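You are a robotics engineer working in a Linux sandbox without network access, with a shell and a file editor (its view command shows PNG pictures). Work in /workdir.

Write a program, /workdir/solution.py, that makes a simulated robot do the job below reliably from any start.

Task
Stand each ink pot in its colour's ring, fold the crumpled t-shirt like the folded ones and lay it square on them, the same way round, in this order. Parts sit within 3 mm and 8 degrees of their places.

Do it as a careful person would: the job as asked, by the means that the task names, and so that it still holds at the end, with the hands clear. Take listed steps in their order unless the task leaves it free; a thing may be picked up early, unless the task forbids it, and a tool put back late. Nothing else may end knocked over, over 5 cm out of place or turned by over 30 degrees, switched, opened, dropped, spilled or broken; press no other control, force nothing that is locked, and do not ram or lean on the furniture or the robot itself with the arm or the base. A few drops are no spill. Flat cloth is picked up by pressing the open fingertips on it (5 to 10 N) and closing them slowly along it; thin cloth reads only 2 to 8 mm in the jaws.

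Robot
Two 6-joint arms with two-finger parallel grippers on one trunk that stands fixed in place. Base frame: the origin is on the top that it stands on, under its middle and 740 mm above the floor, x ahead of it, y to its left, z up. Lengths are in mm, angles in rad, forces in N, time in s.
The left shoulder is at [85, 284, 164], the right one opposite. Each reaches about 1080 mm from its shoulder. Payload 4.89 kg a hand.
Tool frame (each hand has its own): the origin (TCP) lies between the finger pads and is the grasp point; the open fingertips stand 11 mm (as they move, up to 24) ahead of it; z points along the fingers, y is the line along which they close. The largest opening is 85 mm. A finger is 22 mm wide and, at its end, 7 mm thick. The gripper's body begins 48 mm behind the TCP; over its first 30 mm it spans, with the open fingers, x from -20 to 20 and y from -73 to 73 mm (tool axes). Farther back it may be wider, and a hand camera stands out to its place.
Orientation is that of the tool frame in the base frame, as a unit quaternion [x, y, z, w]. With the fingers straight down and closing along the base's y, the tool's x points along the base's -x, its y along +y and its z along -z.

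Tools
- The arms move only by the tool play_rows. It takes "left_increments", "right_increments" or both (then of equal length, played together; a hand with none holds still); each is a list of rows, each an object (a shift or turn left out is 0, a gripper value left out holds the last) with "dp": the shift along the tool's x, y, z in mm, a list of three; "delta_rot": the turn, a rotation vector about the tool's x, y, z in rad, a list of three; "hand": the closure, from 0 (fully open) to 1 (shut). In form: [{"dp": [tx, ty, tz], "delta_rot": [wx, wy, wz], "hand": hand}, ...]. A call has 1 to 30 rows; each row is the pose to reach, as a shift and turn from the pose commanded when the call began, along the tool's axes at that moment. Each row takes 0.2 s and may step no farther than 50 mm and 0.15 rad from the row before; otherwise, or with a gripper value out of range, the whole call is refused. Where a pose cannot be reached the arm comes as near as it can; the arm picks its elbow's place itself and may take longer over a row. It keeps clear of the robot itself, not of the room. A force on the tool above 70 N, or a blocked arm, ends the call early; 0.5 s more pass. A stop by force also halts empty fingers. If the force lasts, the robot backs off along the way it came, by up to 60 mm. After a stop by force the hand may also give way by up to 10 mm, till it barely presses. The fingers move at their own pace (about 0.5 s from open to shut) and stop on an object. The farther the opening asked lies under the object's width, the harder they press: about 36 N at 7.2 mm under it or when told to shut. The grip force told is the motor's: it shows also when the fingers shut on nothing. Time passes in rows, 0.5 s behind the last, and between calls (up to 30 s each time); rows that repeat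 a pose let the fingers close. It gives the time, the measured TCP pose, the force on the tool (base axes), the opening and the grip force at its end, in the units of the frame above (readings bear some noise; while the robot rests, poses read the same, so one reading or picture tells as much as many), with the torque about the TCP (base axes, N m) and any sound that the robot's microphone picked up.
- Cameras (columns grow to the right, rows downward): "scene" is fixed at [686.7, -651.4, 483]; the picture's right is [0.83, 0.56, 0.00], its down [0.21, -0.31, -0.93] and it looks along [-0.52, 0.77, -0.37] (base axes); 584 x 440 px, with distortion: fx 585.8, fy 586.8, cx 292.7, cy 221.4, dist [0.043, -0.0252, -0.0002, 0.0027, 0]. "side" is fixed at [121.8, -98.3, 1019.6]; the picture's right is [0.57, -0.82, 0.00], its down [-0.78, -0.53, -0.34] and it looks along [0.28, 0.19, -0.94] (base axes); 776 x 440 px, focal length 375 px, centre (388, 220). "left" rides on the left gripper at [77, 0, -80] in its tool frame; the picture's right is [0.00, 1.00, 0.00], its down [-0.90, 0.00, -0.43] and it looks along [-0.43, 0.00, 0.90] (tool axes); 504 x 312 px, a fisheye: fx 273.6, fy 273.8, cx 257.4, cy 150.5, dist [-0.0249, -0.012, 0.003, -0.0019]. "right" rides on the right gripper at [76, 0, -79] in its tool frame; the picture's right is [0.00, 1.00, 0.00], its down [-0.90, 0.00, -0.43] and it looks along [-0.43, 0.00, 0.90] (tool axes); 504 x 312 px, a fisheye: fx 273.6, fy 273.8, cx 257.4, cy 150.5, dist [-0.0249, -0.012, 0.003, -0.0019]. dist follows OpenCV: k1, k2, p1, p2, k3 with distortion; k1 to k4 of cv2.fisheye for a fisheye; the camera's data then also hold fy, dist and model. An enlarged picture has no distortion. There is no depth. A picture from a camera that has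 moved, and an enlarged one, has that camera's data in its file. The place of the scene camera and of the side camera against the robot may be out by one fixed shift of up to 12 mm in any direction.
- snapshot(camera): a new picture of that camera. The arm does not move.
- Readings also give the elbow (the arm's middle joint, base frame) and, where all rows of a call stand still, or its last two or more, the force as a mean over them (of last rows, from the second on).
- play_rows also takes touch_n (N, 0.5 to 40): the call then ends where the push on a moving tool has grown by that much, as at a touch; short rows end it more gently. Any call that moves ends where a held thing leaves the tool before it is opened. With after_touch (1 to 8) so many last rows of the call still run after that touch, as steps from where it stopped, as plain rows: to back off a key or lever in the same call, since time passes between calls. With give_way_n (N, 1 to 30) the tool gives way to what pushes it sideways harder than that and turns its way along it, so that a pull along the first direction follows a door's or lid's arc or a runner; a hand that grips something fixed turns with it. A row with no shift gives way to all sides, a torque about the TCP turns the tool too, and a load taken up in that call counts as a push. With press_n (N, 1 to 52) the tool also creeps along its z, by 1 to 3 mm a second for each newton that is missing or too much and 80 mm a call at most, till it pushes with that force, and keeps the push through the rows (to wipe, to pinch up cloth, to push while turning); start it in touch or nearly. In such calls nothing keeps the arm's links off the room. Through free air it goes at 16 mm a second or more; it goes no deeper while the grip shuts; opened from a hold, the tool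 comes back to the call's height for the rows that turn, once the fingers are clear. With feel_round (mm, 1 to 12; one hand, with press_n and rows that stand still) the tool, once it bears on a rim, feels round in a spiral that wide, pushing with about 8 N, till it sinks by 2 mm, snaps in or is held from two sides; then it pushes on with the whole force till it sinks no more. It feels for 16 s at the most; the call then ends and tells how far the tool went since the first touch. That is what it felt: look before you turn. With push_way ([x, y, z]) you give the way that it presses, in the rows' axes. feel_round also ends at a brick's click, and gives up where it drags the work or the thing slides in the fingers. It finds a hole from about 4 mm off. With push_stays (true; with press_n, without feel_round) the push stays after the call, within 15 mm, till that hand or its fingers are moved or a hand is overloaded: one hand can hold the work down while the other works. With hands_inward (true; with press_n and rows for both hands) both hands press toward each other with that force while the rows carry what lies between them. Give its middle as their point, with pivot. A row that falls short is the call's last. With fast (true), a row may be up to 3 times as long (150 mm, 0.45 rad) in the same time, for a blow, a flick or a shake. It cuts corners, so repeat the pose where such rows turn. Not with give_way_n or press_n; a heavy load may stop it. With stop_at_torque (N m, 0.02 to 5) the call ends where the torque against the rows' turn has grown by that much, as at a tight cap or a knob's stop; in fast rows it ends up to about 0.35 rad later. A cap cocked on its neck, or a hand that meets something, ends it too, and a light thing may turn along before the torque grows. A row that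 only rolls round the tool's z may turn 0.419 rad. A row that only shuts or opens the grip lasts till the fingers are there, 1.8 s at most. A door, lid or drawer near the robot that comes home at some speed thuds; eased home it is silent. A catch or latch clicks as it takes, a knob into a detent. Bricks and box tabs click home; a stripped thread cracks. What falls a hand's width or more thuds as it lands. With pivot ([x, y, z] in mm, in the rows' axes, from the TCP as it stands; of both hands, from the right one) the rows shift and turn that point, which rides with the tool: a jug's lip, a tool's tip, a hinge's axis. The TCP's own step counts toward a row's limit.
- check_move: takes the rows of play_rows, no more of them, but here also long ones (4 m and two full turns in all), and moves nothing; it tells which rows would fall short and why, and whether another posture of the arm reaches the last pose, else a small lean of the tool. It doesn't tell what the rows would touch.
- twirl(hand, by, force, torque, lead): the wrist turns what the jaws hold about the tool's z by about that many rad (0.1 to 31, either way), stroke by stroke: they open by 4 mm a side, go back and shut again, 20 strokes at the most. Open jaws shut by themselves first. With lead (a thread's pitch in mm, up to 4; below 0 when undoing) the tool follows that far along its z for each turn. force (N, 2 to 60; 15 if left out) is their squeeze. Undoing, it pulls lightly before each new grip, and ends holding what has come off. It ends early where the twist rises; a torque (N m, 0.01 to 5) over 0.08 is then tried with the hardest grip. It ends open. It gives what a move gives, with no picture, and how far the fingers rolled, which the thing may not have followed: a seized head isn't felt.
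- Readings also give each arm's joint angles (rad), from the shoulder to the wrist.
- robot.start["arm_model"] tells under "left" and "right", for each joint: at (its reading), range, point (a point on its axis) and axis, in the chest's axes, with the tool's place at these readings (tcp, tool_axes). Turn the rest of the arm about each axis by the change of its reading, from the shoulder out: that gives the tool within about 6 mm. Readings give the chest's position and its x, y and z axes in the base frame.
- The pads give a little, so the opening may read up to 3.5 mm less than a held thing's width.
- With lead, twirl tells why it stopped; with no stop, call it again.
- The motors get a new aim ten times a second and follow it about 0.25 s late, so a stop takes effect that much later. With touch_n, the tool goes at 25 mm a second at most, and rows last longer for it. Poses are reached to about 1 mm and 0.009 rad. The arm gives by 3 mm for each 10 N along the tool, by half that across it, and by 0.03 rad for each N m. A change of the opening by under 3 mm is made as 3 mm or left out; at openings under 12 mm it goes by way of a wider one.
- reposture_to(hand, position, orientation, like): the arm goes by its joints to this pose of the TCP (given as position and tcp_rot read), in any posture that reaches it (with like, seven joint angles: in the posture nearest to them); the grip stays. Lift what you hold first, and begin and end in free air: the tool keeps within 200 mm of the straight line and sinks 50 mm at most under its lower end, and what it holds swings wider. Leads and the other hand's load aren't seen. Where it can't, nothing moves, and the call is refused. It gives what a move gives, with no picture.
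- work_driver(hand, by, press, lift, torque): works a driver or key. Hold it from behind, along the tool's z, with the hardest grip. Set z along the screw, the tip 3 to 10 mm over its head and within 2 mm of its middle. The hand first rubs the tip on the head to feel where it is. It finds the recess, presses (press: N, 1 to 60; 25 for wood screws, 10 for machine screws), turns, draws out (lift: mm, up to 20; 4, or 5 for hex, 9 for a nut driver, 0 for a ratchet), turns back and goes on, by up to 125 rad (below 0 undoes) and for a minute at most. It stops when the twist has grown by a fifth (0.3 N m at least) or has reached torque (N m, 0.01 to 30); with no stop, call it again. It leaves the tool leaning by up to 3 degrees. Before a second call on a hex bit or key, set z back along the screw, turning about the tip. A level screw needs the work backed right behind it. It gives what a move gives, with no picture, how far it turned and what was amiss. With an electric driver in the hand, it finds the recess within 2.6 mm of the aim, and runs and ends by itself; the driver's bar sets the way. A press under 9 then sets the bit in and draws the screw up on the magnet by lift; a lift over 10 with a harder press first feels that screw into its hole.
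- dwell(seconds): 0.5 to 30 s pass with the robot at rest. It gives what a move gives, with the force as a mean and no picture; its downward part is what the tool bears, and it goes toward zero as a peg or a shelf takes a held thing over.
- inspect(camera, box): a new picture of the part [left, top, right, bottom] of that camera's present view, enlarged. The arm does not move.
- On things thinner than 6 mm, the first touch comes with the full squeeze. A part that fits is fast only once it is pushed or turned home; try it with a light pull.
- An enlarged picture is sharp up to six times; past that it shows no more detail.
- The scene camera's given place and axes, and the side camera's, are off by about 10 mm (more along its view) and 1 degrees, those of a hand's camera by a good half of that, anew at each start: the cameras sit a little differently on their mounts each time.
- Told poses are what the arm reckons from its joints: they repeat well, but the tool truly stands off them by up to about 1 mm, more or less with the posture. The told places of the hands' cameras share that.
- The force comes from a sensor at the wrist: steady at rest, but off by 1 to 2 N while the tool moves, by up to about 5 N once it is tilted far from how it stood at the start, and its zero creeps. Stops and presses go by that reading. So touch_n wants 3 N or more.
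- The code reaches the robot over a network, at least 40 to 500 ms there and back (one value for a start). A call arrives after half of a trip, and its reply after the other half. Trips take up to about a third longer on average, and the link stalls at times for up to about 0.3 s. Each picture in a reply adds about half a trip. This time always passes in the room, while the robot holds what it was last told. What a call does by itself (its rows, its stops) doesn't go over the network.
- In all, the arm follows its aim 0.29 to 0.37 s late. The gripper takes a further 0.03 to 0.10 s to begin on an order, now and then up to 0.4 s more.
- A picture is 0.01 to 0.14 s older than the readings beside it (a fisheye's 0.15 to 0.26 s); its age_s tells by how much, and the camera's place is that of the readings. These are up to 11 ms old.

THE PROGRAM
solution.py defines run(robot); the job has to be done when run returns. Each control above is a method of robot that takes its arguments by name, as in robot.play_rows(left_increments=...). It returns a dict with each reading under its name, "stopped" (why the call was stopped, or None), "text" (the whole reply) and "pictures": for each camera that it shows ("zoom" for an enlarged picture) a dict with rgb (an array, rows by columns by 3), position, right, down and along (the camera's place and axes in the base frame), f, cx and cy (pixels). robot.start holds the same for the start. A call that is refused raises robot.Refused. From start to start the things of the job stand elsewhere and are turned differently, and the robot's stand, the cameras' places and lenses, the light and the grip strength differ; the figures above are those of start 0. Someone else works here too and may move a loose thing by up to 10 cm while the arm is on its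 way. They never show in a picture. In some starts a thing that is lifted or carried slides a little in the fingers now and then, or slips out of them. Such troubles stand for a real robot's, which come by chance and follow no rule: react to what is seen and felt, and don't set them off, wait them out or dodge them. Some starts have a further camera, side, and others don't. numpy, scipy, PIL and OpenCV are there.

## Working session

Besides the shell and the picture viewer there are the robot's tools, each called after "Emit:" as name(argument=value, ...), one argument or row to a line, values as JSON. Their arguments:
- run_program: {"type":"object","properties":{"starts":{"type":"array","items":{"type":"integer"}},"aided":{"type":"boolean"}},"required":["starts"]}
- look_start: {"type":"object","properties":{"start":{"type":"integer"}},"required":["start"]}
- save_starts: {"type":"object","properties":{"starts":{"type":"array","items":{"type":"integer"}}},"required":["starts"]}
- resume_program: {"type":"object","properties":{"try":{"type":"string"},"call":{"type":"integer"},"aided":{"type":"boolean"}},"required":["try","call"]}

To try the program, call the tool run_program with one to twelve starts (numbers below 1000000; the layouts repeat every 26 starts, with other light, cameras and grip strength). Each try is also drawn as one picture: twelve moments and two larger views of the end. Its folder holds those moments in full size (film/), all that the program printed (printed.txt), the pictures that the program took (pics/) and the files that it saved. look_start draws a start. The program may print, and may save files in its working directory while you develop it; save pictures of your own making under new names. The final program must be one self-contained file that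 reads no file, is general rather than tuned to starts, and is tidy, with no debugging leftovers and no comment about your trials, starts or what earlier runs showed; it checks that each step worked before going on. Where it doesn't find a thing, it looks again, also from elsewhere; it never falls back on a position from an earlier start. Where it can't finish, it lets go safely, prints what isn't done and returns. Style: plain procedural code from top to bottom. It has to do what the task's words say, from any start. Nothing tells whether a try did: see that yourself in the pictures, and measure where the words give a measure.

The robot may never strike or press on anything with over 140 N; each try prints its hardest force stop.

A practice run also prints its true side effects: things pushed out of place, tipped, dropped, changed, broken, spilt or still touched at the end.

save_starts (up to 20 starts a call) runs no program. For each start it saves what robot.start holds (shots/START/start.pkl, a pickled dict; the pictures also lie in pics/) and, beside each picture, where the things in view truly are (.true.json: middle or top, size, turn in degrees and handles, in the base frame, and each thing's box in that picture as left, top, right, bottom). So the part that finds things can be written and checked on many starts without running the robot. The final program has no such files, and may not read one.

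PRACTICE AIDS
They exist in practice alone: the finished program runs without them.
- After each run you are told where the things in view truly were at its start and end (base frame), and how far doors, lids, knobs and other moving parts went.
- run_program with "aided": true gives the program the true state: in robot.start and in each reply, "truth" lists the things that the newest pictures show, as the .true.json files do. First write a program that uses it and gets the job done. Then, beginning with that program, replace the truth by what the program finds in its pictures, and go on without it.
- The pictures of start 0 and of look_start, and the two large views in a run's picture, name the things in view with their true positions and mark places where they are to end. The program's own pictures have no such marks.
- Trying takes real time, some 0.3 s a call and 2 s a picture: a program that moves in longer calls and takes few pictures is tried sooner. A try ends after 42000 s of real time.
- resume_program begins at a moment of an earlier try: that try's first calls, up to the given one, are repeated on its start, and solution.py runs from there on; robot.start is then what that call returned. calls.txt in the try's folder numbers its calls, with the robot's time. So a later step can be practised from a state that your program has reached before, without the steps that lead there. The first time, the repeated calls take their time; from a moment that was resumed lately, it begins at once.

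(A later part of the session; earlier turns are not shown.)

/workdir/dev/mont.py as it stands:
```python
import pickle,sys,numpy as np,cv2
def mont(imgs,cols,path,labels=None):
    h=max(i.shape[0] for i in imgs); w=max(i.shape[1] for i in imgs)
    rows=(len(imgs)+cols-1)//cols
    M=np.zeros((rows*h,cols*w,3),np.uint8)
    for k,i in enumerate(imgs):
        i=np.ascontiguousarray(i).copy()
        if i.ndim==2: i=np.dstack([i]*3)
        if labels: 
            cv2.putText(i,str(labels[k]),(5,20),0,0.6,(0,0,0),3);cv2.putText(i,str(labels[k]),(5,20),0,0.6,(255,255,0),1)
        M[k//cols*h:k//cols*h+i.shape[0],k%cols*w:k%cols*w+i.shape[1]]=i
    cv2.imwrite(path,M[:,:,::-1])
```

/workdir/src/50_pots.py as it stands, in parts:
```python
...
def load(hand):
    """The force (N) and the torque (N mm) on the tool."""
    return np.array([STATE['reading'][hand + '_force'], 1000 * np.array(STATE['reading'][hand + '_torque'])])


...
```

```bash
cd /workdir; cat dev/devlib.py dev/resume.py dev/r34.py dev/b32.py dev/build.sh dev/release.sh dev/fl.sh; diff -u src_bak_2115/80_shirt.py src/80_shirt.py; diff -u src_bak_2115/70_tracks.py src/70_tracks.py
```

```text
import os, time, pickle, json, threading
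START = int(os.getcwd().split('start')[-1].split('_')[0]) if 'start' in os.getcwd() else 0
T0 = time.time()
def fmt(x):
    if isinstance(x, dict): return {k: fmt(v) for k, v in x.items()}
    if isinstance(x, (list, tuple)): return [fmt(v) for v in x]
    return np.round(np.asarray(x, float), 1).tolist() if isinstance(x, (np.ndarray, np.floating, float)) else x
def log(*a):
    with open('log.txt', 'a') as f: print(*[fmt(x) for x in a], file=f)
def _bark():
    log('WATCHDOG'); os._exit(3)
_dog = threading.Timer(float(os.environ.get('DOG', 5400)), _bark); _dog.daemon = True; _dog.start()
def log_call(paths, first, options):
    r = STATE['reading']; STATE['ncall'] = STATE.get('ncall', 0) + 1
    err = {h: np.linalg.norm(pose(h)[0]-paths[h][:first+30][-1][0]) for h in paths}
    log(f"  #{STATE['ncall']} t={r['time_s']} real={time.time()-T0:.0f} rows={len(next(iter(paths.values())))}", options or '',
        *[f"{h[0]}:{np.round(pose(h)[0]).astype(int).tolist()} e={err[h]:.0f} F={np.round(r[h+'_force'],1).tolist()} {r.get(h+'_torque') if options else ''} w={width(h)}" for h in paths], (r['stopped'] or '')[:80], r.get('sound') or '')
    if max(err.values()) > 10 and not options.get('press_n') and not options.get('touch_n'):
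        log('  TEXT', r['text'][:200].replace('\n', ' | '), '...', r['text'][-400:].replace('\n', ' | '))
        pickle.dump((paths, {k: v for k, v in r.items() if k != 'pictures'}), open(f"short{STATE['ncall']}.pkl", 'wb'))
def note_truth(r):
    for t in r.get('truth') or []: STATE.setdefault('truth', {})[t['name']] = t
def note_picture(p, reply):
    STATE['ncall'] = STATE.get('ncall', 0) + 1; note_truth(reply)
    os.makedirs('my', exist_ok=True); STATE['nkeep'] = STATE.get('nkeep', 0) + 1
    n = f"my/{STATE['nkeep']:03d}_{STATE.get('tag', 'pic')}"
    cv2.imwrite(n + '.png', p['rgb'][:, :, ::-1])
    pickle.dump((p, {k: v for k, v in STATE['reading'].items() if k not in ('pictures', 'arm_model')}, dict(STATE.get('truth', {}))), open(n + '.pkl', 'wb'))
    log('  pic', n, 'call', STATE['ncall'])
def tag(t): STATE['tag'] = t
def true_shirt(tag=''):
    t = STATE.get('truth', {}).get('crumpled cream t-shirt')
    if t: log(tag, 'TRUTH', {k: np.round(v).astype(int).tolist() if isinstance(v, list) else v for k, v in t.items() if k not in ('name', 'box', 'corners')})
def true_at(name):
    t = STATE.get('truth', {}).get(name)
    return None if t is None else np.array(t['centre'])
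def dev_scene(t='mid', cam='scene'):
    r = STATE['robot'].snapshot(camera=cam); note_truth(r); STATE['ncall'] += 1
    os.makedirs('my', exist_ok=True); STATE['nkeep'] = STATE.get('nkeep', 0) + 1
    cv2.imwrite(f"my/{STATE['nkeep']:03d}_{t}.png", r['pictures'][cam]['rgb'][:, :, ::-1])
RACK_AT = {0:(377,-175,0),1:(285,-36,45),2:(532,211,45),3:(327,-325,0),5:(327,-225,0),9:(214,-107,45),11:(532,211,45),12:(567,246,45),14:(567,246,45),15:(532,211,45),16:(567,246,45),21:(532,211,45),22:(277,-175,0),23:(377,-275,0),24:(327,-225,0),25:(327,-225,0)}
def table_frame(s=None):
    x, y, a = RACK_AT.get((START if s is None else s) % 26, RACK_AT[0])
    return frame(place(frame((x, y), -a), -377, 175), -a)
def true_room(s=None):
    T = table_frame(s); U, V = direction(T[2]), direction(T[2] + 90)
    STATE['walls'] = [(np.array([-1., 0]), 235.), (-U, -U @ place(T, -235, 0)[:2]), (V, V @ place(T, 0, 825)[:2])]
    return T
def variant():
    for f in ([] if 'V' in os.environ else sorted(os.listdir('/workdir/queue'))):
        try: os.rename('/workdir/queue/' + f, 'variant_' + f)
        except OSError: continue
        log('VARIANT', f, time.strftime('%H:%M:%S')); return f
    return os.environ.get('V', 'A')
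def dev_pot(p):
    P = [np.array(t['centre']) for n, t in STATE.get('truth', {}).items() if n.endswith(' ink pot')]
    return None if p is None or not P else min((q[:2] - p for q in P), key=np.linalg.norm)
def dev_outline(p, patch, z):
    if patch is None: return
    im = p['rgb'][:, :, ::-1].copy(); im[p['clear'] == 0] //= 2
    for x, y in project(p, np.c_[patch['outline'], np.full(len(patch['outline']), z)])[::2]: cv2.circle(im, (int(round(x)), int(round(y))), 0, (255, 0, 255))
    cv2.imwrite(f"my/{STATE['nkeep']:03d}_{STATE.get('tag')}_o.jpg", im)
def dev_keep(**kw):
    K = STATE.setdefault('kept', {}); K.update(kw)
    pickle.dump((dict(K), {k: v for k, v in STATE.items() if k in ('walls', 'blocks', 'edges', 'mount', 'rack', 'ncall', 'nkeep')}), open(f"keep{STATE['ncall']}.pkl", 'wb')); log('KEPT at call', STATE['ncall'])
def why_room(paths):
    B = {}
    for h in HANDS:
        p, R = zip(*paths.get(h, [pose(h)])); balls, room = arm_balls(h, p, R); B[h] = balls; m = balls[:, 2:]; k = balls[:, 2:FINGER_BALLS]
        parts = dict(joint=room, table=(k[..., 2] - k[..., 3]).min(1) + 12, self=gap_between(balls[:, WRIST_BALLS:], balls[:, :9]), trunk=gap_between(m, TRUNK_BALLS))
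        parts.update({f'wall{j}': ((lambda g: g if n[0] > -.3 else np.minimum(g - 25, np.hypot(np.maximum(g - 72, 0), np.maximum(abs(m[..., 2] - 222) - 25, 0))))(l - m[..., :2] @ n) - m[..., 3]).min(1) + 6 for j, (n, l) in enumerate(STATE['walls'])})
        parts.update({f'block{j}': (np.hypot(outside(k, F, half), np.maximum(k[..., 2] - top, 0)) - k[..., 3]).min(1) + 12 for j, (F, half, top) in enumerate(STATE['blocks'])})
        low = {k: (int(v.min()), int(v.argmin()), p[v.argmin()].round().tolist()) for k, v in parts.items() if v.min() < 20}
        low and log('      why', h, len(p), low)
    g = gap_between(B['left'], B['right']); g.min() < 20 and log('      why arms', g.min(), int(g.argmin()))
DEVOPT = dict(skip=set(), offsets={})
def dev_skip(what): return what in DEVOPT['skip']
def dev_offset(k): return np.array(DEVOPT['offsets'].pop(k, (0., 0.)))
def dev_end(pile):
    if not DEVOPT.get('end'): return
    cost, view = viewpoint('left', at(pile, 0), outward('left', pile), 330, 0)
    R = down(outward('left', pile), 32); p = at(pile, 55) - 260 * (R @ [-0.43, 0, 0.9]) - R @ [77., 0, -80]
    if room_alone('left', p, R)[0] > 10:
        travel_alone('left', (p, R)); tag('endside'); take('left', [130, 60, 380, 250])

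class Wrapped:
    def __init__(self, robot, start): self._r, self.start = robot, start
    def __getattr__(self, n): return getattr(self._r, n)
def resume_state(robot, run, keep, call, npic):
    K, S = pickle.load(open(f'/workdir/runs/{run}/keep{keep}.pkl', 'rb'))
    s = int(run.split('start')[-1])
    STATE.update(S); STATE.update({'robot': Wrapped(robot, pickle.load(open(f'/workdir/shots/{s % 26}/start.pkl', 'rb'))), 'reading': robot.start, 'looked again': False, 'ncall': call, 'nkeep': npic})
    return K
def old_patch(run, names, middle, z=4.):
    P = [pickle.load(open(f'/workdir/runs/{run}/my/{n}.pkl', 'rb'))[0] for n in names]
    return cloth_patch(P, middle, z, [b[:2] for b in STATE['blocks']])
def side_view(target, yaw, hand='left', pitch=38, dist=250, box=(110, 50, 400, 260)):
    R = down(yaw, pitch); p = np.asarray(target, float) - dist * (R @ [-0.43, 0, 0.9]) - R @ [77., 0, -80]
    room = room_alone(hand, p, R)[0]; log('side view room', room, p)
    if room > 10 and p[2] > 60:
        travel_alone(hand, (p, R), opening=OPENING); take(hand, list(box))

def has_moved(*a): return False
def one_look(F, u, radius=255, z=4.):
    global look_at_cloth
    return look_at_cloth(place(F, u, 0), F[2], radius, z)
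def run(robot):
    K = resume_state(robot, '032_start34', 136, 159, 43); V = variant()
    pile, half, flat = K['pile'], K['half'], K['flat']
    patch = old_patch('032_start34', ['042_flat', '043_flat'], flat); F, hem = shirt_frame(patch, flat)
    for side, gap in ((1, 13), (-1, 18)):
        tag('side')
        fold(side_tracks(F, side, side_holds(patch, F, side, half[1]), half[1]), patch, 34, 30, gap)
        patch = look_at_shirt(F, -LENGTH / 2); F, _ = shirt_frame(patch, F, (1,))
    patch, F = fold_in_half(patch, F, 2 * half[0])
    lay_on_pile(patch, F, pile, half); tag('end')
    q = local(pile, look_at_cloth(pile, pile[2], 175, PILE_TOP + 8, keep_off=[])['points']); log('end', q.min(0), q.max(0), half)
    tag('endside'); side_view(at(pile, 55), 90)
DEVOPT['end'] = True
if START == 34: DEVOPT['offsets'] = {0: (2.2, 0), 2: (0, 2.2), 3: (-2.5, -2.5)}
if START == 31: DEVOPT['offsets'] = {1: (0, -3.5), 4: (-2., 0)}
#!/bin/bash
# build.sh extra files...
cd /workdir; cat src/[0-9]*.py dev/devlib.py "$@" > solution.py; python3 -m py_compile solution.py && echo built; date
#!/bin/bash
# the clean, self-contained program
cd /workdir; cat src/[0-9]*.py | grep -v '# DEV$' > solution.py; python3 -m py_compile solution.py && python3 -m pyflakes solution.py 2>/dev/null; grep -nE '\b(log|tag|dev_[a-z]+|true_[a-z]+|why_room|note_[a-z]+)\(' solution.py | grep -v 'np\.log('; wc -l solution.py; date
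#!/bin/bash
# fl.sh logfile: the gist
grep -v "^  #\|round\|travel room\|   frame\|pic my\|in ring\|^pot \|^ring\|TRUTH\|KEPT\|^rack\|^patches" $1 | cut -c1-${W:-200}
--- src_bak_2115/80_shirt.py	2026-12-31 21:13:33.941737403 +0000
+++ src/80_shirt.py	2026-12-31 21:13:33.954754282 +0000
@@ -27,7 +27,8 @@
     for deeper in (0., 1.5):
         if press:
             move({hand: [raised(grip, 12)] for hand, grip in grips.items()}, 25)
-            play({hand: [pose(hand)] * 5 for hand in grips}, {hand: [None] * 4 + [0] for hand in grips}, press_n=press + deeper)
+            closing = [None] * 3 + [0.7 * opening, 0.4 * opening, 0]
+            play({hand: [pose(hand)] * len(closing) for hand in grips}, dict.fromkeys(grips, closing), press_n=press + deeper)
         else:
             play({hand: [raised(grip, z - deeper) for z in (25, 10, 5, 0, 1.5)] for hand, grip in grips.items()}, {hand: [None] * 4 + [0] for hand in grips})
         grips = {hand: grip for hand, grip in grips.items() if not holds_cloth(hand)}
@@ -78,12 +79,18 @@
     return done
 
 
-def fold(tracks, patch, opening, step, press=None):
+def pay_out(plan, gap):
+    """Slacken the jaws and go on to the plan's end, so that what they had gathered is drawn out flat; then lift them."""
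+    jaws(HANDS, gap)
+    move({hand: [poses[-1], raised(poses[-1], 35)] for hand, poses in plan.items()}, [15, 48])
+
+
+def fold(tracks, patch, opening, step, gap, press=None):
     plan = pinch(tracks, patch, opening, press)
     if plan is None:
         return False
-    done = follow(plan, slice(1, None), step)
-    let_go(opening) if done else set_down()
+    done = follow(plan, slice(1, -1), step)
+    pay_out(plan, gap) if done else set_down()
     return done
 
 
@@ -144,7 +151,7 @@
     for _ in range(4):
         holds = side_holds(patch, F, side, line)
         log('holds', holds)  # DEV
-        fold(side_tracks(F, side, holds, line), patch, 34, 30)
+        fold(side_tracks(F, side, holds, line), patch, 34, 30, 13)
         patch = look_at_shirt(F, -LENGTH / 2)
         F, _ = shirt_frame(patch, F, (1,))
         if (side * local(F, patch['points'])[:, 1]).max() < line + 30:
@@ -158,7 +165,7 @@
     for _ in range(4):
         F, hem = shirt_frame(patch, F)
         dev_keep(F=F, hem=hem, patch=patch)  # DEV
-        done = fold(half_tracks(F, hem, -length), patch, 38, 40, 7)
+        done = fold(half_tracks(F, hem, -length), patch, 44, 40, 16, 9)
         patch = look_at_cloth(place(F, -length / 2, 0), F[2], 170, 12.) if done else look_at_shirt(F, -LENGTH / 2)
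         log('packet', local(F, patch['points']).min(0), local(F, patch['points']).max(0))  # DEV
         if np.ptp(local(F, patch['points'])[:, 0]) < length + 40:
@@ -175,9 +182,9 @@
         dev_keep(F=F, patch=patch, creases=creases)  # DEV
         plan = pinch(packet_tracks(frame_between(*creases), pile, half, PILE_TOP), patch, 48, 7)
         if plan is not None:
-            if not follow(plan, slice(1, None), 40):
+            if not follow(plan, slice(1, -1), 40):
                 raise GiveUp('the folded t-shirt was lost on its way to the pile')
-            let_go(48)
+            pay_out(plan, 24)
             return
         patch = look_at_cloth(patch['points'].mean(0), F[2], 230, 12.)
     raise GiveUp('the folded t-shirt could not be picked up')
--- src_bak_2115/70_tracks.py	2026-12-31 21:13:33.941725053 +0000
+++ src/70_tracks.py	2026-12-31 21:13:33.954847112 +0000
@@ -4,6 +4,7 @@
 
 LENGTH, BODY, HEM, SLEEVE = 430., 157., 137., 203.    # the shirt's length and half width, and half the spans at which it is held
 HOLD = 66.                           # a folded shirt is held this far to each side of its middle
+PAY_OUT = 60.                        # the last leg of a fold, along which the cloth slides out of the slack jaws
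 # Waypoints (u, z). The shirt is swung so that its hem lands first; it is laid more slowly once it hangs from the hem.
 SWING = [(110, 376), (0, 366), (-115, 346), (-115, 276), (-65, 191), (-5, 116), (55, 56), (100, 21), (120, 12)]
 SWUNG_HEM = -140.
@@ -53,16 +54,16 @@
     crease = line + 14                                          # the closing fingers draw the shirt this much toward them
     tracks = []
     for u, edge in holds:
-        reach = edge - 14 - crease
-        arch = [(1, 0.5), (0.6, 0.5 * reach + 8), (0, 0.8 * reach + 10), (-0.6, 0.5 * reach + 14), (-0.95, 14)]
+        reach = max(edge - 14 - crease, 10)
+        arch = [(1, 0.5), (0.6, 0.5 * reach + 8), (0, 0.8 * reach + 10), (-0.6, 0.5 * reach + 14), (-0.9, 19), (-0.9 - PAY_OUT / reach, 22)]
         tracks.append([np.r_[place(F, u, side * (crease + share * reach), z), F[2] + 90] for share, z in arch])
     return tracks
 
 
 def half_tracks(F, hem, crease):
     """Fold the hem up onto the shoulders."""
-    reach = crease - hem - 29
-    arch = [(1, 3), (0.7, 0.45 * reach + 10), (0, 0.85 * reach + 10), (-0.7, 0.45 * reach + 25), (-0.95, 24)]
+    reach = crease - hem - 33
+    arch = [(1, 3), (0.7, 0.45 * reach + 10), (0, 0.85 * reach + 10), (-0.7, 0.45 * reach + 25), (-0.9, 30), (-0.9 - PAY_OUT / reach, 28)]
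     return weave(abreast(F, [(crease - share * reach, z) for share, z in arch], HOLD, 0))
 
 
@@ -70,7 +71,8 @@
     """Lift the folded shirt by its fold, at the origin of F, and lay it on the pile so that its underside comes on top."""
     hang = 2 * half[0] - 20
     lift = [(20, 6), (20, 60), (40, 170), (70, top + hang + 35)]
-    lay = [(half[0] + 15, top + hang + 35), (half[0] + 12, top + hang + 2), (half[0] - 25, top + hang - 25), (20 - half[0], top + 20)]
+    lay = [(half[0] + 15, top + hang + 35), (half[0] + 12, top + hang + 2), (half[0] - 25, top + hang - 25), (35 - half[0], top + 30),
+           (35 - half[0] - PAY_OUT, top + 28)]
     return weave(abreast(F, lift, HOLD, 0) + abreast(frame(pile, pile[2] + 180), [(-u, z) for u, z in lay], HOLD, 0))
 
 
```

```bash
cd /workdir; ls runs | tail -20; ls runs/032_start34/my | grep -v pkl | tail -24; ls runs/030_start23/my | grep -v pkl | tail -20; ls runs/032_start29/my | grep -v pkl | tail -24; cat dev/m.py
```

```text
029_start1
029_start2
029_start22
029_start3
029_start4
029_start8
029_start9
030_start0
030_start17
030_start23
030_start6
031_start0
031_start26
031_start52
032_start29
032_start31
032_start34
032_start35
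033_start34
034_start34
038_hang.png
039_swung.png
039_swung_o.jpg
040_swung.png
040_swung_o.jpg
041_swung.png
042_flat.png
042_flat_o.jpg
043_flat.png
043_flat_o.jpg
044_side.png
045_side.png
045_side_o.jpg
046_side.png
046_side_o.jpg
047_side.png
048_side.png
048_side_o.jpg
049_pile.png
049_pile_o.jpg
050_half.png
051_half.png
051_half_o.jpg
052_packet.png
037_heap_o.jpg
038_heap.png
039_hang.png
040_swung.png
040_swung_o.jpg
041_swung.png
042_flat.png
042_flat_o.jpg
043_flat.png
044_side.png
044_side_o.jpg
045_side.png
046_side.png
046_side_o.jpg
047_side.png
048_packet.png
048_packet_o.jpg
049_packet.png
050_end.png
050_end_o.jpg
026_heap_o.jpg
027_heap.png
028_hang.png
029_swung.png
029_swung_o.jpg
030_swung.png
031_flat.png
031_flat_o.jpg
032_flat.png
032_flat_o.jpg
033_side.png
034_side.png
034_side_o.jpg
035_side.png
036_side.png
036_side_o.jpg
037_pile.png
037_pile_o.jpg
038_half.png
039_half.png
039_half_o.jpg
040_packet.png
041_end.png
041_end_o.jpg
#!/usr/bin/env python3
"m.py out cols files..."
import sys,cv2,os
sys.path.insert(0,'/workdir/dev')
from mont import mont
sc=float(os.environ.get('SC',1))
fs=sys.argv[3:]
ims=[cv2.imread(f)[:,:,::-1] for f in fs]
if sc!=1: ims=[cv2.resize(i,None,fx=sc,fy=sc,interpolation=cv2.INTER_AREA) for i in ims]
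mont(ims,int(sys.argv[2]),'/workdir/view/'+sys.argv[1]+'.png',[os.path.basename(f)[:-4] for f in fs])
```

```bash
cd /workdir; W=260 dev/fl.sh runs/032_start29/log.txt | tail -50; echo; cat runs/032_start29/printed.txt | tail -20
```

```text
edges [[0.5, 521.8], [90.5, 682.1]] walls [[180.0, 235.0], [90.5, 682.1]]
mount right [-5.9, -1.9, 6.2] [-2.3, 3.4, -0.2] rms x10 0.7 [5, 5, 4]
mount left [-2.9, -10.0, 0.4] [-9.1, -0.3, 0.3] rms x10 1.8 [5, 4, 4]
colours x10 [[9.9, -1.7], [4.2, -9.1], [-5.9, -8.1], [-10.0, 0.2], [0.0, -0.0]] pots {0: [134.1, -289.8], 1: [213.1, -75.6], 2: [211.4, -232.7], 3: [407.8, -150.1], 4: [261.2, -156.9]}
   bears [0.3, -0.1, -0.1] [10.0, 40.0, 10.0] at [526.0, -142.0]
look left 0.0 [370.0, 97.3]
pile [312.8, 465.3, 180.0] [217.5, 183.0] scoops [10.5, 0.0] votes x10 22.3
look left 0.0 [422.7, 100.0]
BEST [505.2, [310.0, 35.0, -90.0]] of 251
BEST [214.2, [355.0, 20.0, 0.0]] of 899
plan 43.4 {'left': [[307, 161, 24, 0, 0], [475, 223, 36, 0, 0]], 'right': [[378, -52, 24, 0, 0], [475, -183, 36, 0, 0]]}
   moved? 0.0 of 8966.2
look left 2.4 [966.8, 100.0]
plan 90.6 {'left': [[222, 151, 26, 0, 10], [447, 230, 38, 0, 0]], 'right': [[215, -92, 24, 0, 0], [180, 218, 37, -17, 28]]}
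   moved? 0.0 of 9276.8
look left 3.2 [1396.2, 96.4]
look left 3.8 [1401.3, 100.0]
frame [309.2, -179.8, -90.7] hem -434.3 tips [[0.8, 50.0], [-0.8, -52.0]] edges [[-143.3, 134.2], [-181.5, 195.0], [-160.3, 169.8], [-160.1, 162.5], [-159.7, 152.4]]
   flat? hem -434.3 edges [[-159.8, -159.4, -160.5, -160.1, -161.2, -160.8, -162.0], [152.3, 155.7, 159.1, 162.5, 164.4, 167.7, 168.1]] printed 0.0
holds [[-415.9, 152.1], [-106.7, 196.5]]
plan 0.0 {'left': [[453, 234, 24, 0, 0], [389, 235, 38, 0, 0]], 'right': [[493, -75, 24, 0, 0], [343, -73, 38, 0, 0]]}
   moved? 0.0 of 8102.2
look left 3.2 [1129.7, 98.4]
frame [319.4, -178.7, -90.7] hem -439.5 tips [[0.2, 51.5], [-0.2, -51.5]] edges [[-147.0, 96.0], [-176.3, 96.8], [-161.1, 100.0], [-159.3, 104.7], [-159.0, 103.6]]
holds [[-417.6, 157.8], [-69.8, 170.0]]
plan 54.8 {'left': [[181, 228, 27, 0, 30], [262, 236, 39, -15, 10]], 'right': [[164, -103, 26, 0, -10], [263, -104, 40, 0, -10]]}
   moved? 0.0 of 4128.8
look left 2.4 [837.7, 100.0]
frame [310.4, -177.7, -89.6] hem -438.3 tips [[1.0, 50.8], [-1.0, -50.7]] edges [[-89.5, 96.5], [-101.2, 98.3], [-87.1, 101.9], [-86.6, 111.5], [-86.1, 106.0]]
look left 0.0 [369.7, 100.0]
pile [313.6, 467.5, 0.9] [218.3, 181.3] scoops [-2.1, 9.6] votes x10 -23.8
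frame [311.1, -177.7, -91.5] hem -438.2 tips [[-0.6, 49.9], [0.6, -51.6]] edges [[-91.7, 94.5], [-105.2, 94.5], [-94.1, 95.0], [-96.7, 101.5], [-98.9, 93.2]]
plan 88.4 {'right': [[404, 229, 28, -40, 1], [386, -149, 50, -18, 15]], 'left': [[264, 233, 29, -19, 0], [246, -133, 47, 0, -15]]}
   moved? 0.0 of 6018.8
look left 4.1 [415.1, 100.0]
packet [-225.3, -113.9] [-4.1, 102.3]
plan 112.0 {'left': [[389, 23, 32, -19, 0], [408, 535, 85, -15, 0]], 'right': [[244, 25, 32, 10, 0], [410, 391, 87, -15, 29]]}
   moved? 0.0 of 11259.0
look left 0.6 [470.0, 99.2]
end [-118.4, -127.4] [120.2, 105.7] [109.1, 90.7]
GAVE UP the folded t-shirt does not lie square on the pile

Stopped: the folded t-shirt does not lie square on the pile. Not done: fold the t-shirt and lay it on the pile.
```

```bash
cd /workdir; export OMP_NUM_THREADS=1; r=runs/032_start34/my; s=runs/030_start23/my; SC=0.7 python3 dev/m.py a 4 $r/042_flat.png $r/045_side.png $r/048_side.png $r/051_half.png $s/042_flat.png $s/044_side.png $s/046_side.png $s/048_packet.png $s/050_end.png runs/032_start29/my/031_flat.png runs/032_start29/my/036_side.png runs/032_start29/my/041_end.png; ls runs/032_start34 runs/032_start34/film; python3 -c "
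import cv2; print(cv2.imread('view/a.png').shape)"
```

```text
runs/032_start34:
calls.txt
film
film.png
keep136.pkl
keep180.pkl
keep193.pkl
log.txt
my
pics
printed.txt
solution.py

runs/032_start34/film:
00_0s.png
01_27s.png
02_48s.png
03_73s.png
04_96s.png
05_126s.png
06_149s.png
07_194s.png
08_240s.png
09_330s.png
10_392s.png
11_471s.png
(1059, 1412, 3)
```

View /workdir/view/a.png

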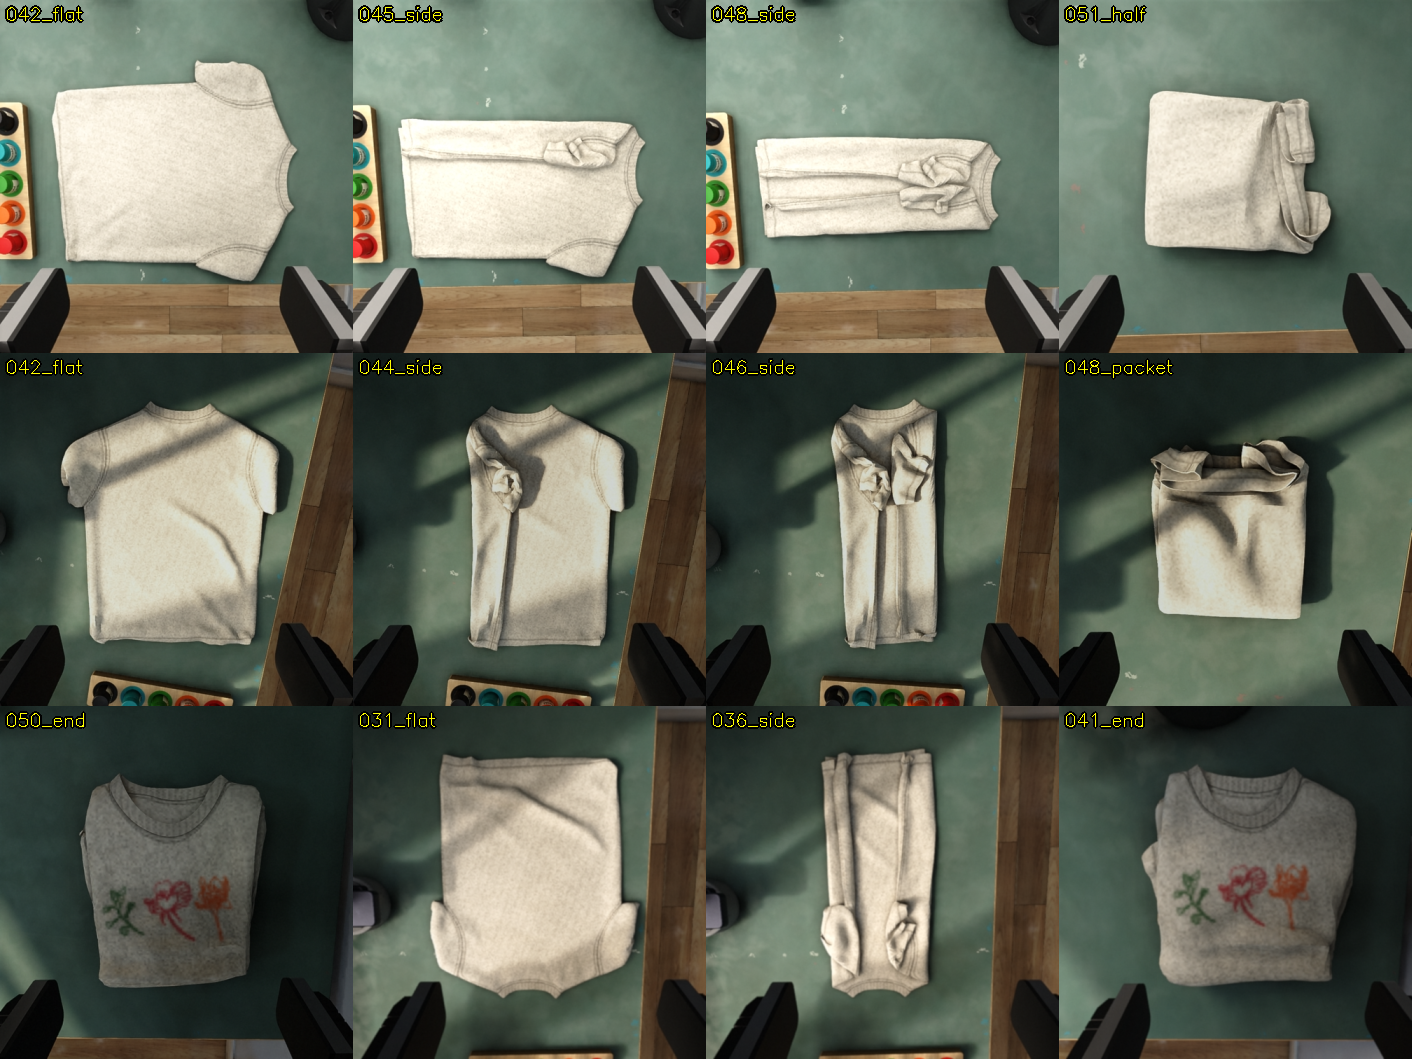

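```bash
cd /workdir; for r in 030_start23 032_start34 032_start29 034_start34; do echo $r; grep -E "TRUTH|pic my" runs/$r/log.txt | grep -B1 TRUTH | grep -v '^--' | paste - - | cut -c1-260 | tail -12; done; python3 - <<'E'
import json
t=json.load(open('/workdir/shots/0/pics/000_scene.true.json')) if __import__('os').path.exists('/workdir/shots/0/pics/000_scene.true.json') else None
for x in (t if isinstance(t,list) else t.get('things',t)):
    if 'shirt' in x['name'] or 'pile' in x['name']: print(x)
E
```

```text
030_start23
  pic my/036_pile call 102	 TRUTH {'centre': [381, 141, 21], 'top_z': 67.0, 'own_corners': [[419, 124, 2], [436, 142, 2], [394, 237, 1], [463, 31, 2]], 'lies_open': 0.3, 'neck': [370, 94, 1]}
  pic my/037_heap call 104	 TRUTH {'centre': [381, 141, 21], 'top_z': 67.0, 'own_corners': [[419, 124, 2], [436, 142, 2], [394, 237, 1], [463, 31, 2]], 'lies_open': 0.3, 'neck': [370, 94, 1]}
  pic my/040_swung call 114	 TRUTH {'centre': [347, 83, 7], 'top_z': 36.0, 'own_corners': [[473, -94, 13], [200, -92, 9], [140, 168, 8], [569, 176, 1]], 'lies_open': 0.6, 'neck': [356, 60, 6]}
  pic my/042_flat call 123	 TRUTH {'centre': [356, 58, 5], 'top_z': 33.0, 'own_corners': [[525, -139, 12], [243, -175, 4], [154, 113, 1], [485, 153, 1]], 'lies_open': 0.9, 'neck': [333, 256, 2]}
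  pic my/044_side call 131	 TRUTH {'centre': [374, 57, 7], 'top_z': 47.0, 'own_corners': [[521, -148, 10], [318, -178, 16], [304, 126, 26], [485, 151, 1]], 'lies_open': 0.7, 'neck': [328, 251, 2]}
  pic my/046_side call 139	 TRUTH {'centre': [359, 55, 8], 'top_z': 47.0, 'own_corners': [[392, -158, 13], [333, -177, 16], [317, 126, 27], [414, 173, 20]], 'lies_open': 0.5, 'neck': [341, 252, 2]}
  pic my/048_packet call 151	 TRUTH {'centre': [353, 144, 15], 'top_z': 50.0, 'own_corners': [[362, 257, 11], [299, 213, 35], [318, 128, 23], [414, 166, 16]], 'lies_open': 0.2, 'neck': [346, 242, 2]}
  pic my/050_end call 161	 TRUTH {'centre': [376, 513, 56], 'top_z': 81.0, 'own_corners': [[285, 469, 53], [272, 601, 50], [342, 549, 46], [343, 449, 57]], 'lies_open': 0.3, 'neck': [264, 510, 43]}
032_start34
  pic my/035_pile call 134	 TRUTH {'centre': [341, 282, 21], 'top_z': 67.0, 'own_corners': [[382, 277, 2], [393, 299, 2], [324, 377, 1], [452, 202, 1]], 'lies_open': 0.3, 'neck': [344, 233, 1]}
  pic my/036_heap call 136	 TRUTH {'centre': [341, 282, 21], 'top_z': 67.0, 'own_corners': [[382, 277, 2], [393, 299, 2], [324, 377, 1], [452, 202, 1]], 'lies_open': 0.3, 'neck': [344, 233, 1]}
  pic my/039_swung call 146	 TRUTH {'centre': [439, 134, 7], 'top_z': 37.0, 'own_corners': [[256, -9, 4], [274, 271, 10], [518, 334, 7], [527, -91, 1]], 'lies_open': 0.6, 'neck': [412, 124, 6]}
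  pic my/040_swung call 148	 TRUTH {'centre': [439, 134, 7], 'top_z': 37.0, 'own_corners': [[256, -9, 4], [274, 271, 10], [518, 334, 7], [527, -91, 1]], 'lies_open': 0.6, 'neck': [412, 124, 6]}
  pic my/042_flat call 157	 TRUTH {'centre': [368, 129, 5], 'top_z': 30.0, 'own_corners': [[527, -78, 5], [234, -84, 9], [196, 212, 8], [529, 225, 1]], 'lies_open': 0.9, 'neck': [372, 326, 2]}
  pic my/043_flat call 159	 TRUTH {'centre': [368, 129, 5], 'top_z': 30.0, 'own_corners': [[527, -78, 5], [234, -84, 9], [196, 212, 8], [529, 225, 1]], 'lies_open': 0.9, 'neck': [372, 326, 2]}
  pic my/045_side call 168	 TRUTH {'centre': [384, 126, 6], 'top_z': 35.0, 'own_corners': [[515, -83, 6], [319, -93, 16], [311, 216, 16], [525, 221, 1]], 'lies_open': 0.7, 'neck': [362, 323, 2]}
  pic my/046_side call 170	 TRUTH {'centre': [384, 126, 6], 'top_z': 35.0, 'own_corners': [[515, -83, 6], [319, -93, 16], [311, 216, 16], [525, 221, 1]], 'lies_open': 0.7, 'neck': [362, 323, 2]}
  pic my/048_side call 178	 TRUTH {'centre': [374, 126, 8], 'top_z': 35.0, 'own_corners': [[405, -81, 17], [344, -94, 11], [334, 213, 17], [413, 230, 19]], 'lies_open': 0.5, 'neck': [380, 324, 2]}
  pic my/049_pile call 180	 TRUTH {'centre': [374, 126, 8], 'top_z': 35.0, 'own_corners': [[405, -81, 17], [344, -94, 11], [334, 213, 17], [413, 230, 19]], 'lies_open': 0.5, 'neck': [380, 324, 2]}
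  pic my/051_half call 193	 TRUTH {'centre': [370, 222, 14], 'top_z': 43.0, 'own_corners': [[411, 343, 2], [351, 298, 27], [331, 209, 12], [411, 225, 12]], 'lies_open': 0.2, 'neck': [376, 315, 2]}
032_start29
  pic my/025_pile call 72	 TRUTH {'centre': [311, 59, 21], 'top_z': 67.0, 'own_corners': [[350, 45, 3], [366, 63, 2], [316, 155, 1], [401, -44, 2]], 'lies_open': 0.3, 'neck': [303, 10, 1]}
  pic my/026_heap call 74	 TRUTH {'centre': [311, 59, 21], 'top_z': 67.0, 'own_corners': [[350, 45, 3], [366, 63, 2], [316, 155, 1], [401, -44, 2]], 'lies_open': 0.3, 'neck': [303, 10, 1]}
  pic my/029_swung call 84	 TRUTH {'centre': [389, 28, 8], 'top_z': 36.0, 'own_corners': [[205, -95, 2], [236, 151, 8], [472, 228, 5], [479, -200, 1]], 'lies_open': 0.6, 'neck': [364, 18, 6]}
  pic my/031_flat call 95	 TRUTH {'centre': [310, 29, 5], 'top_z': 28.0, 'own_corners': [[160, 255, 2], [438, 244, 7], [480, -51, 1], [174, -47, 1]], 'lies_open': 0.9, 'neck': [306, -167, 2]}
  pic my/032_flat call 97	 TRUTH {'centre': [310, 29, 5], 'top_z': 28.0, 'own_corners': [[160, 255, 2], [438, 244, 7], [480, -51, 1], [174, -47, 1]], 'lies_open': 0.9, 'neck': [306, -167, 2]}
  pic my/034_side call 105	 TRUTH {'centre': [296, 30, 6], 'top_z': 37.0, 'own_corners': [[166, 257, 2], [384, 249, 18], [366, -49, 12], [174, -47, 1]], 'lies_open': 0.7, 'neck': [315, -167, 2]}
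  pic my/036_side call 114	 TRUTH {'centre': [306, 30, 9], 'top_z': 41.0, 'own_corners': [[247, 253, 12], [366, 251, 17], [356, -48, 12], [210, -60, 3]], 'lies_open': 0.6, 'neck': [305, -166, 2]}
  pic my/037_pile call 116	 TRUTH {'centre': [306, 30, 9], 'top_z': 41.0, 'own_corners': [[247, 253, 12], [366, 251, 17], [356, -48, 12], [210, -60, 3]], 'lies_open': 0.6, 'neck': [305, -166, 2]}
  pic my/039_half call 125	 TRUTH {'centre': [307, -55, 15], 'top_z': 60.0, 'own_corners': [[240, -145, 34], [370, -132, 38], [352, -50, 11], [208, -58, 4]], 'lies_open': 0.3, 'neck': [303, -164, 2]}
  pic my/041_end call 136	 TRUTH {'centre': [325, 476, 56], 'top_z': 84.0, 'own_corners': [[278, 406, 43], [271, 561, 12], [313, 550, 53], [274, 369, 41]], 'lies_open': 0.3, 'neck': [203, 470, 43]}
034_start34
  pic my/044_side call 167	 TRUTH {'centre': [386, 127, 6], 'top_z': 38.0, 'own_corners': [[517, -81, 5], [342, -88, 9], [330, 214, 12], [526, 222, 1]], 'lies_open': 0.7, 'neck': [361, 323, 2]}
  pic my/045_side call 169	 TRUTH {'centre': [386, 127, 6], 'top_z': 38.0, 'own_corners': [[517, -81, 5], [342, -88, 9], [330, 214, 12], [526, 222, 1]], 'lies_open': 0.7, 'neck': [361, 323, 2]}
  pic my/046_side call 176	 TRUTH {'centre': [372, 126, 8], 'top_z': 36.0, 'own_corners': [[424, -88, 19], [358, -90, 9], [313, 207, 18], [390, 231, 29]], 'lies_open': 0.5, 'neck': [376, 326, 2]}
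  pic my/047_half call 185	 TRUTH {'centre': [371, 225, 14], 'top_z': 43.0, 'own_corners': [[419, 361, 2], [343, 351, 9], [313, 200, 17], [392, 222, 24]], 'lies_open': 0.3, 'neck': [375, 313, 2]}
  pic my/048_end call 195	 TRUTH {'centre': [368, 613, 55], 'top_z': 81.0, 'own_corners': [[265, 514, 51], [277, 709, 28], [325, 704, 54], [348, 574, 46]], 'lies_open': 0.3, 'neck': [272, 568, 46]}
{'name': 'crumpled cream t-shirt', 'centre': [307.0, 216.0, 21.0], 'corners': [[436.0, 295.0, 5.0], [312.0, 342.0, 3.0], [196.0, 161.0, 19.0], [393.0, 88.0, 3.0]], 'top_z': 67.0, 'own_corners': [[347.0, 204.0, 2.0], [361.0, 223.0, 2.0], [309.0, 313.0, 1.0], [400.0, 116.0, 2.0]], 'lies_open': 0.29, 'neck': [301.0, 168.0, 1.0], 'box': [313, 225, 468, 314]}
```

```bash
cd /workdir; export OMP_NUM_THREADS=1; r=runs/032_start34/my; ls runs/033_start34/my runs/034_start34/my | grep png; python3 - <<'E'
import cv2,sys
sys.path.insert(0,'/workdir/dev')
from mont import mont
def crop(f,b,s=2):
    im=cv2.imread(f)[:,:,::-1]; x0,y0,x1,y1=b
    return cv2.resize(im[y0:y1,x0:x1],None,fx=s,fy=s,interpolation=cv2.INTER_CUBIC)
r='/workdir/runs/032_start34/my/'
import glob
f=sorted(glob.glob('/workdir/runs/034_start34/my/*endside.png'))
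ims=[crop(r+'042_flat.png',(200,60,480,420),1.6),crop(r+'048_side.png',(200,60,480,420),1.6)]+[cv2.resize(cv2.imread(f[0])[:,:,::-1],(560,405))] if f else []
mont(ims,3,'/workdir/view/a.png',['flat','side','end'])
E
```

```text
044_side.png
045_side.png
046_side.png
044_side.png
045_side.png
046_side.png
047_half.png
048_end.png
049_endside.png
```

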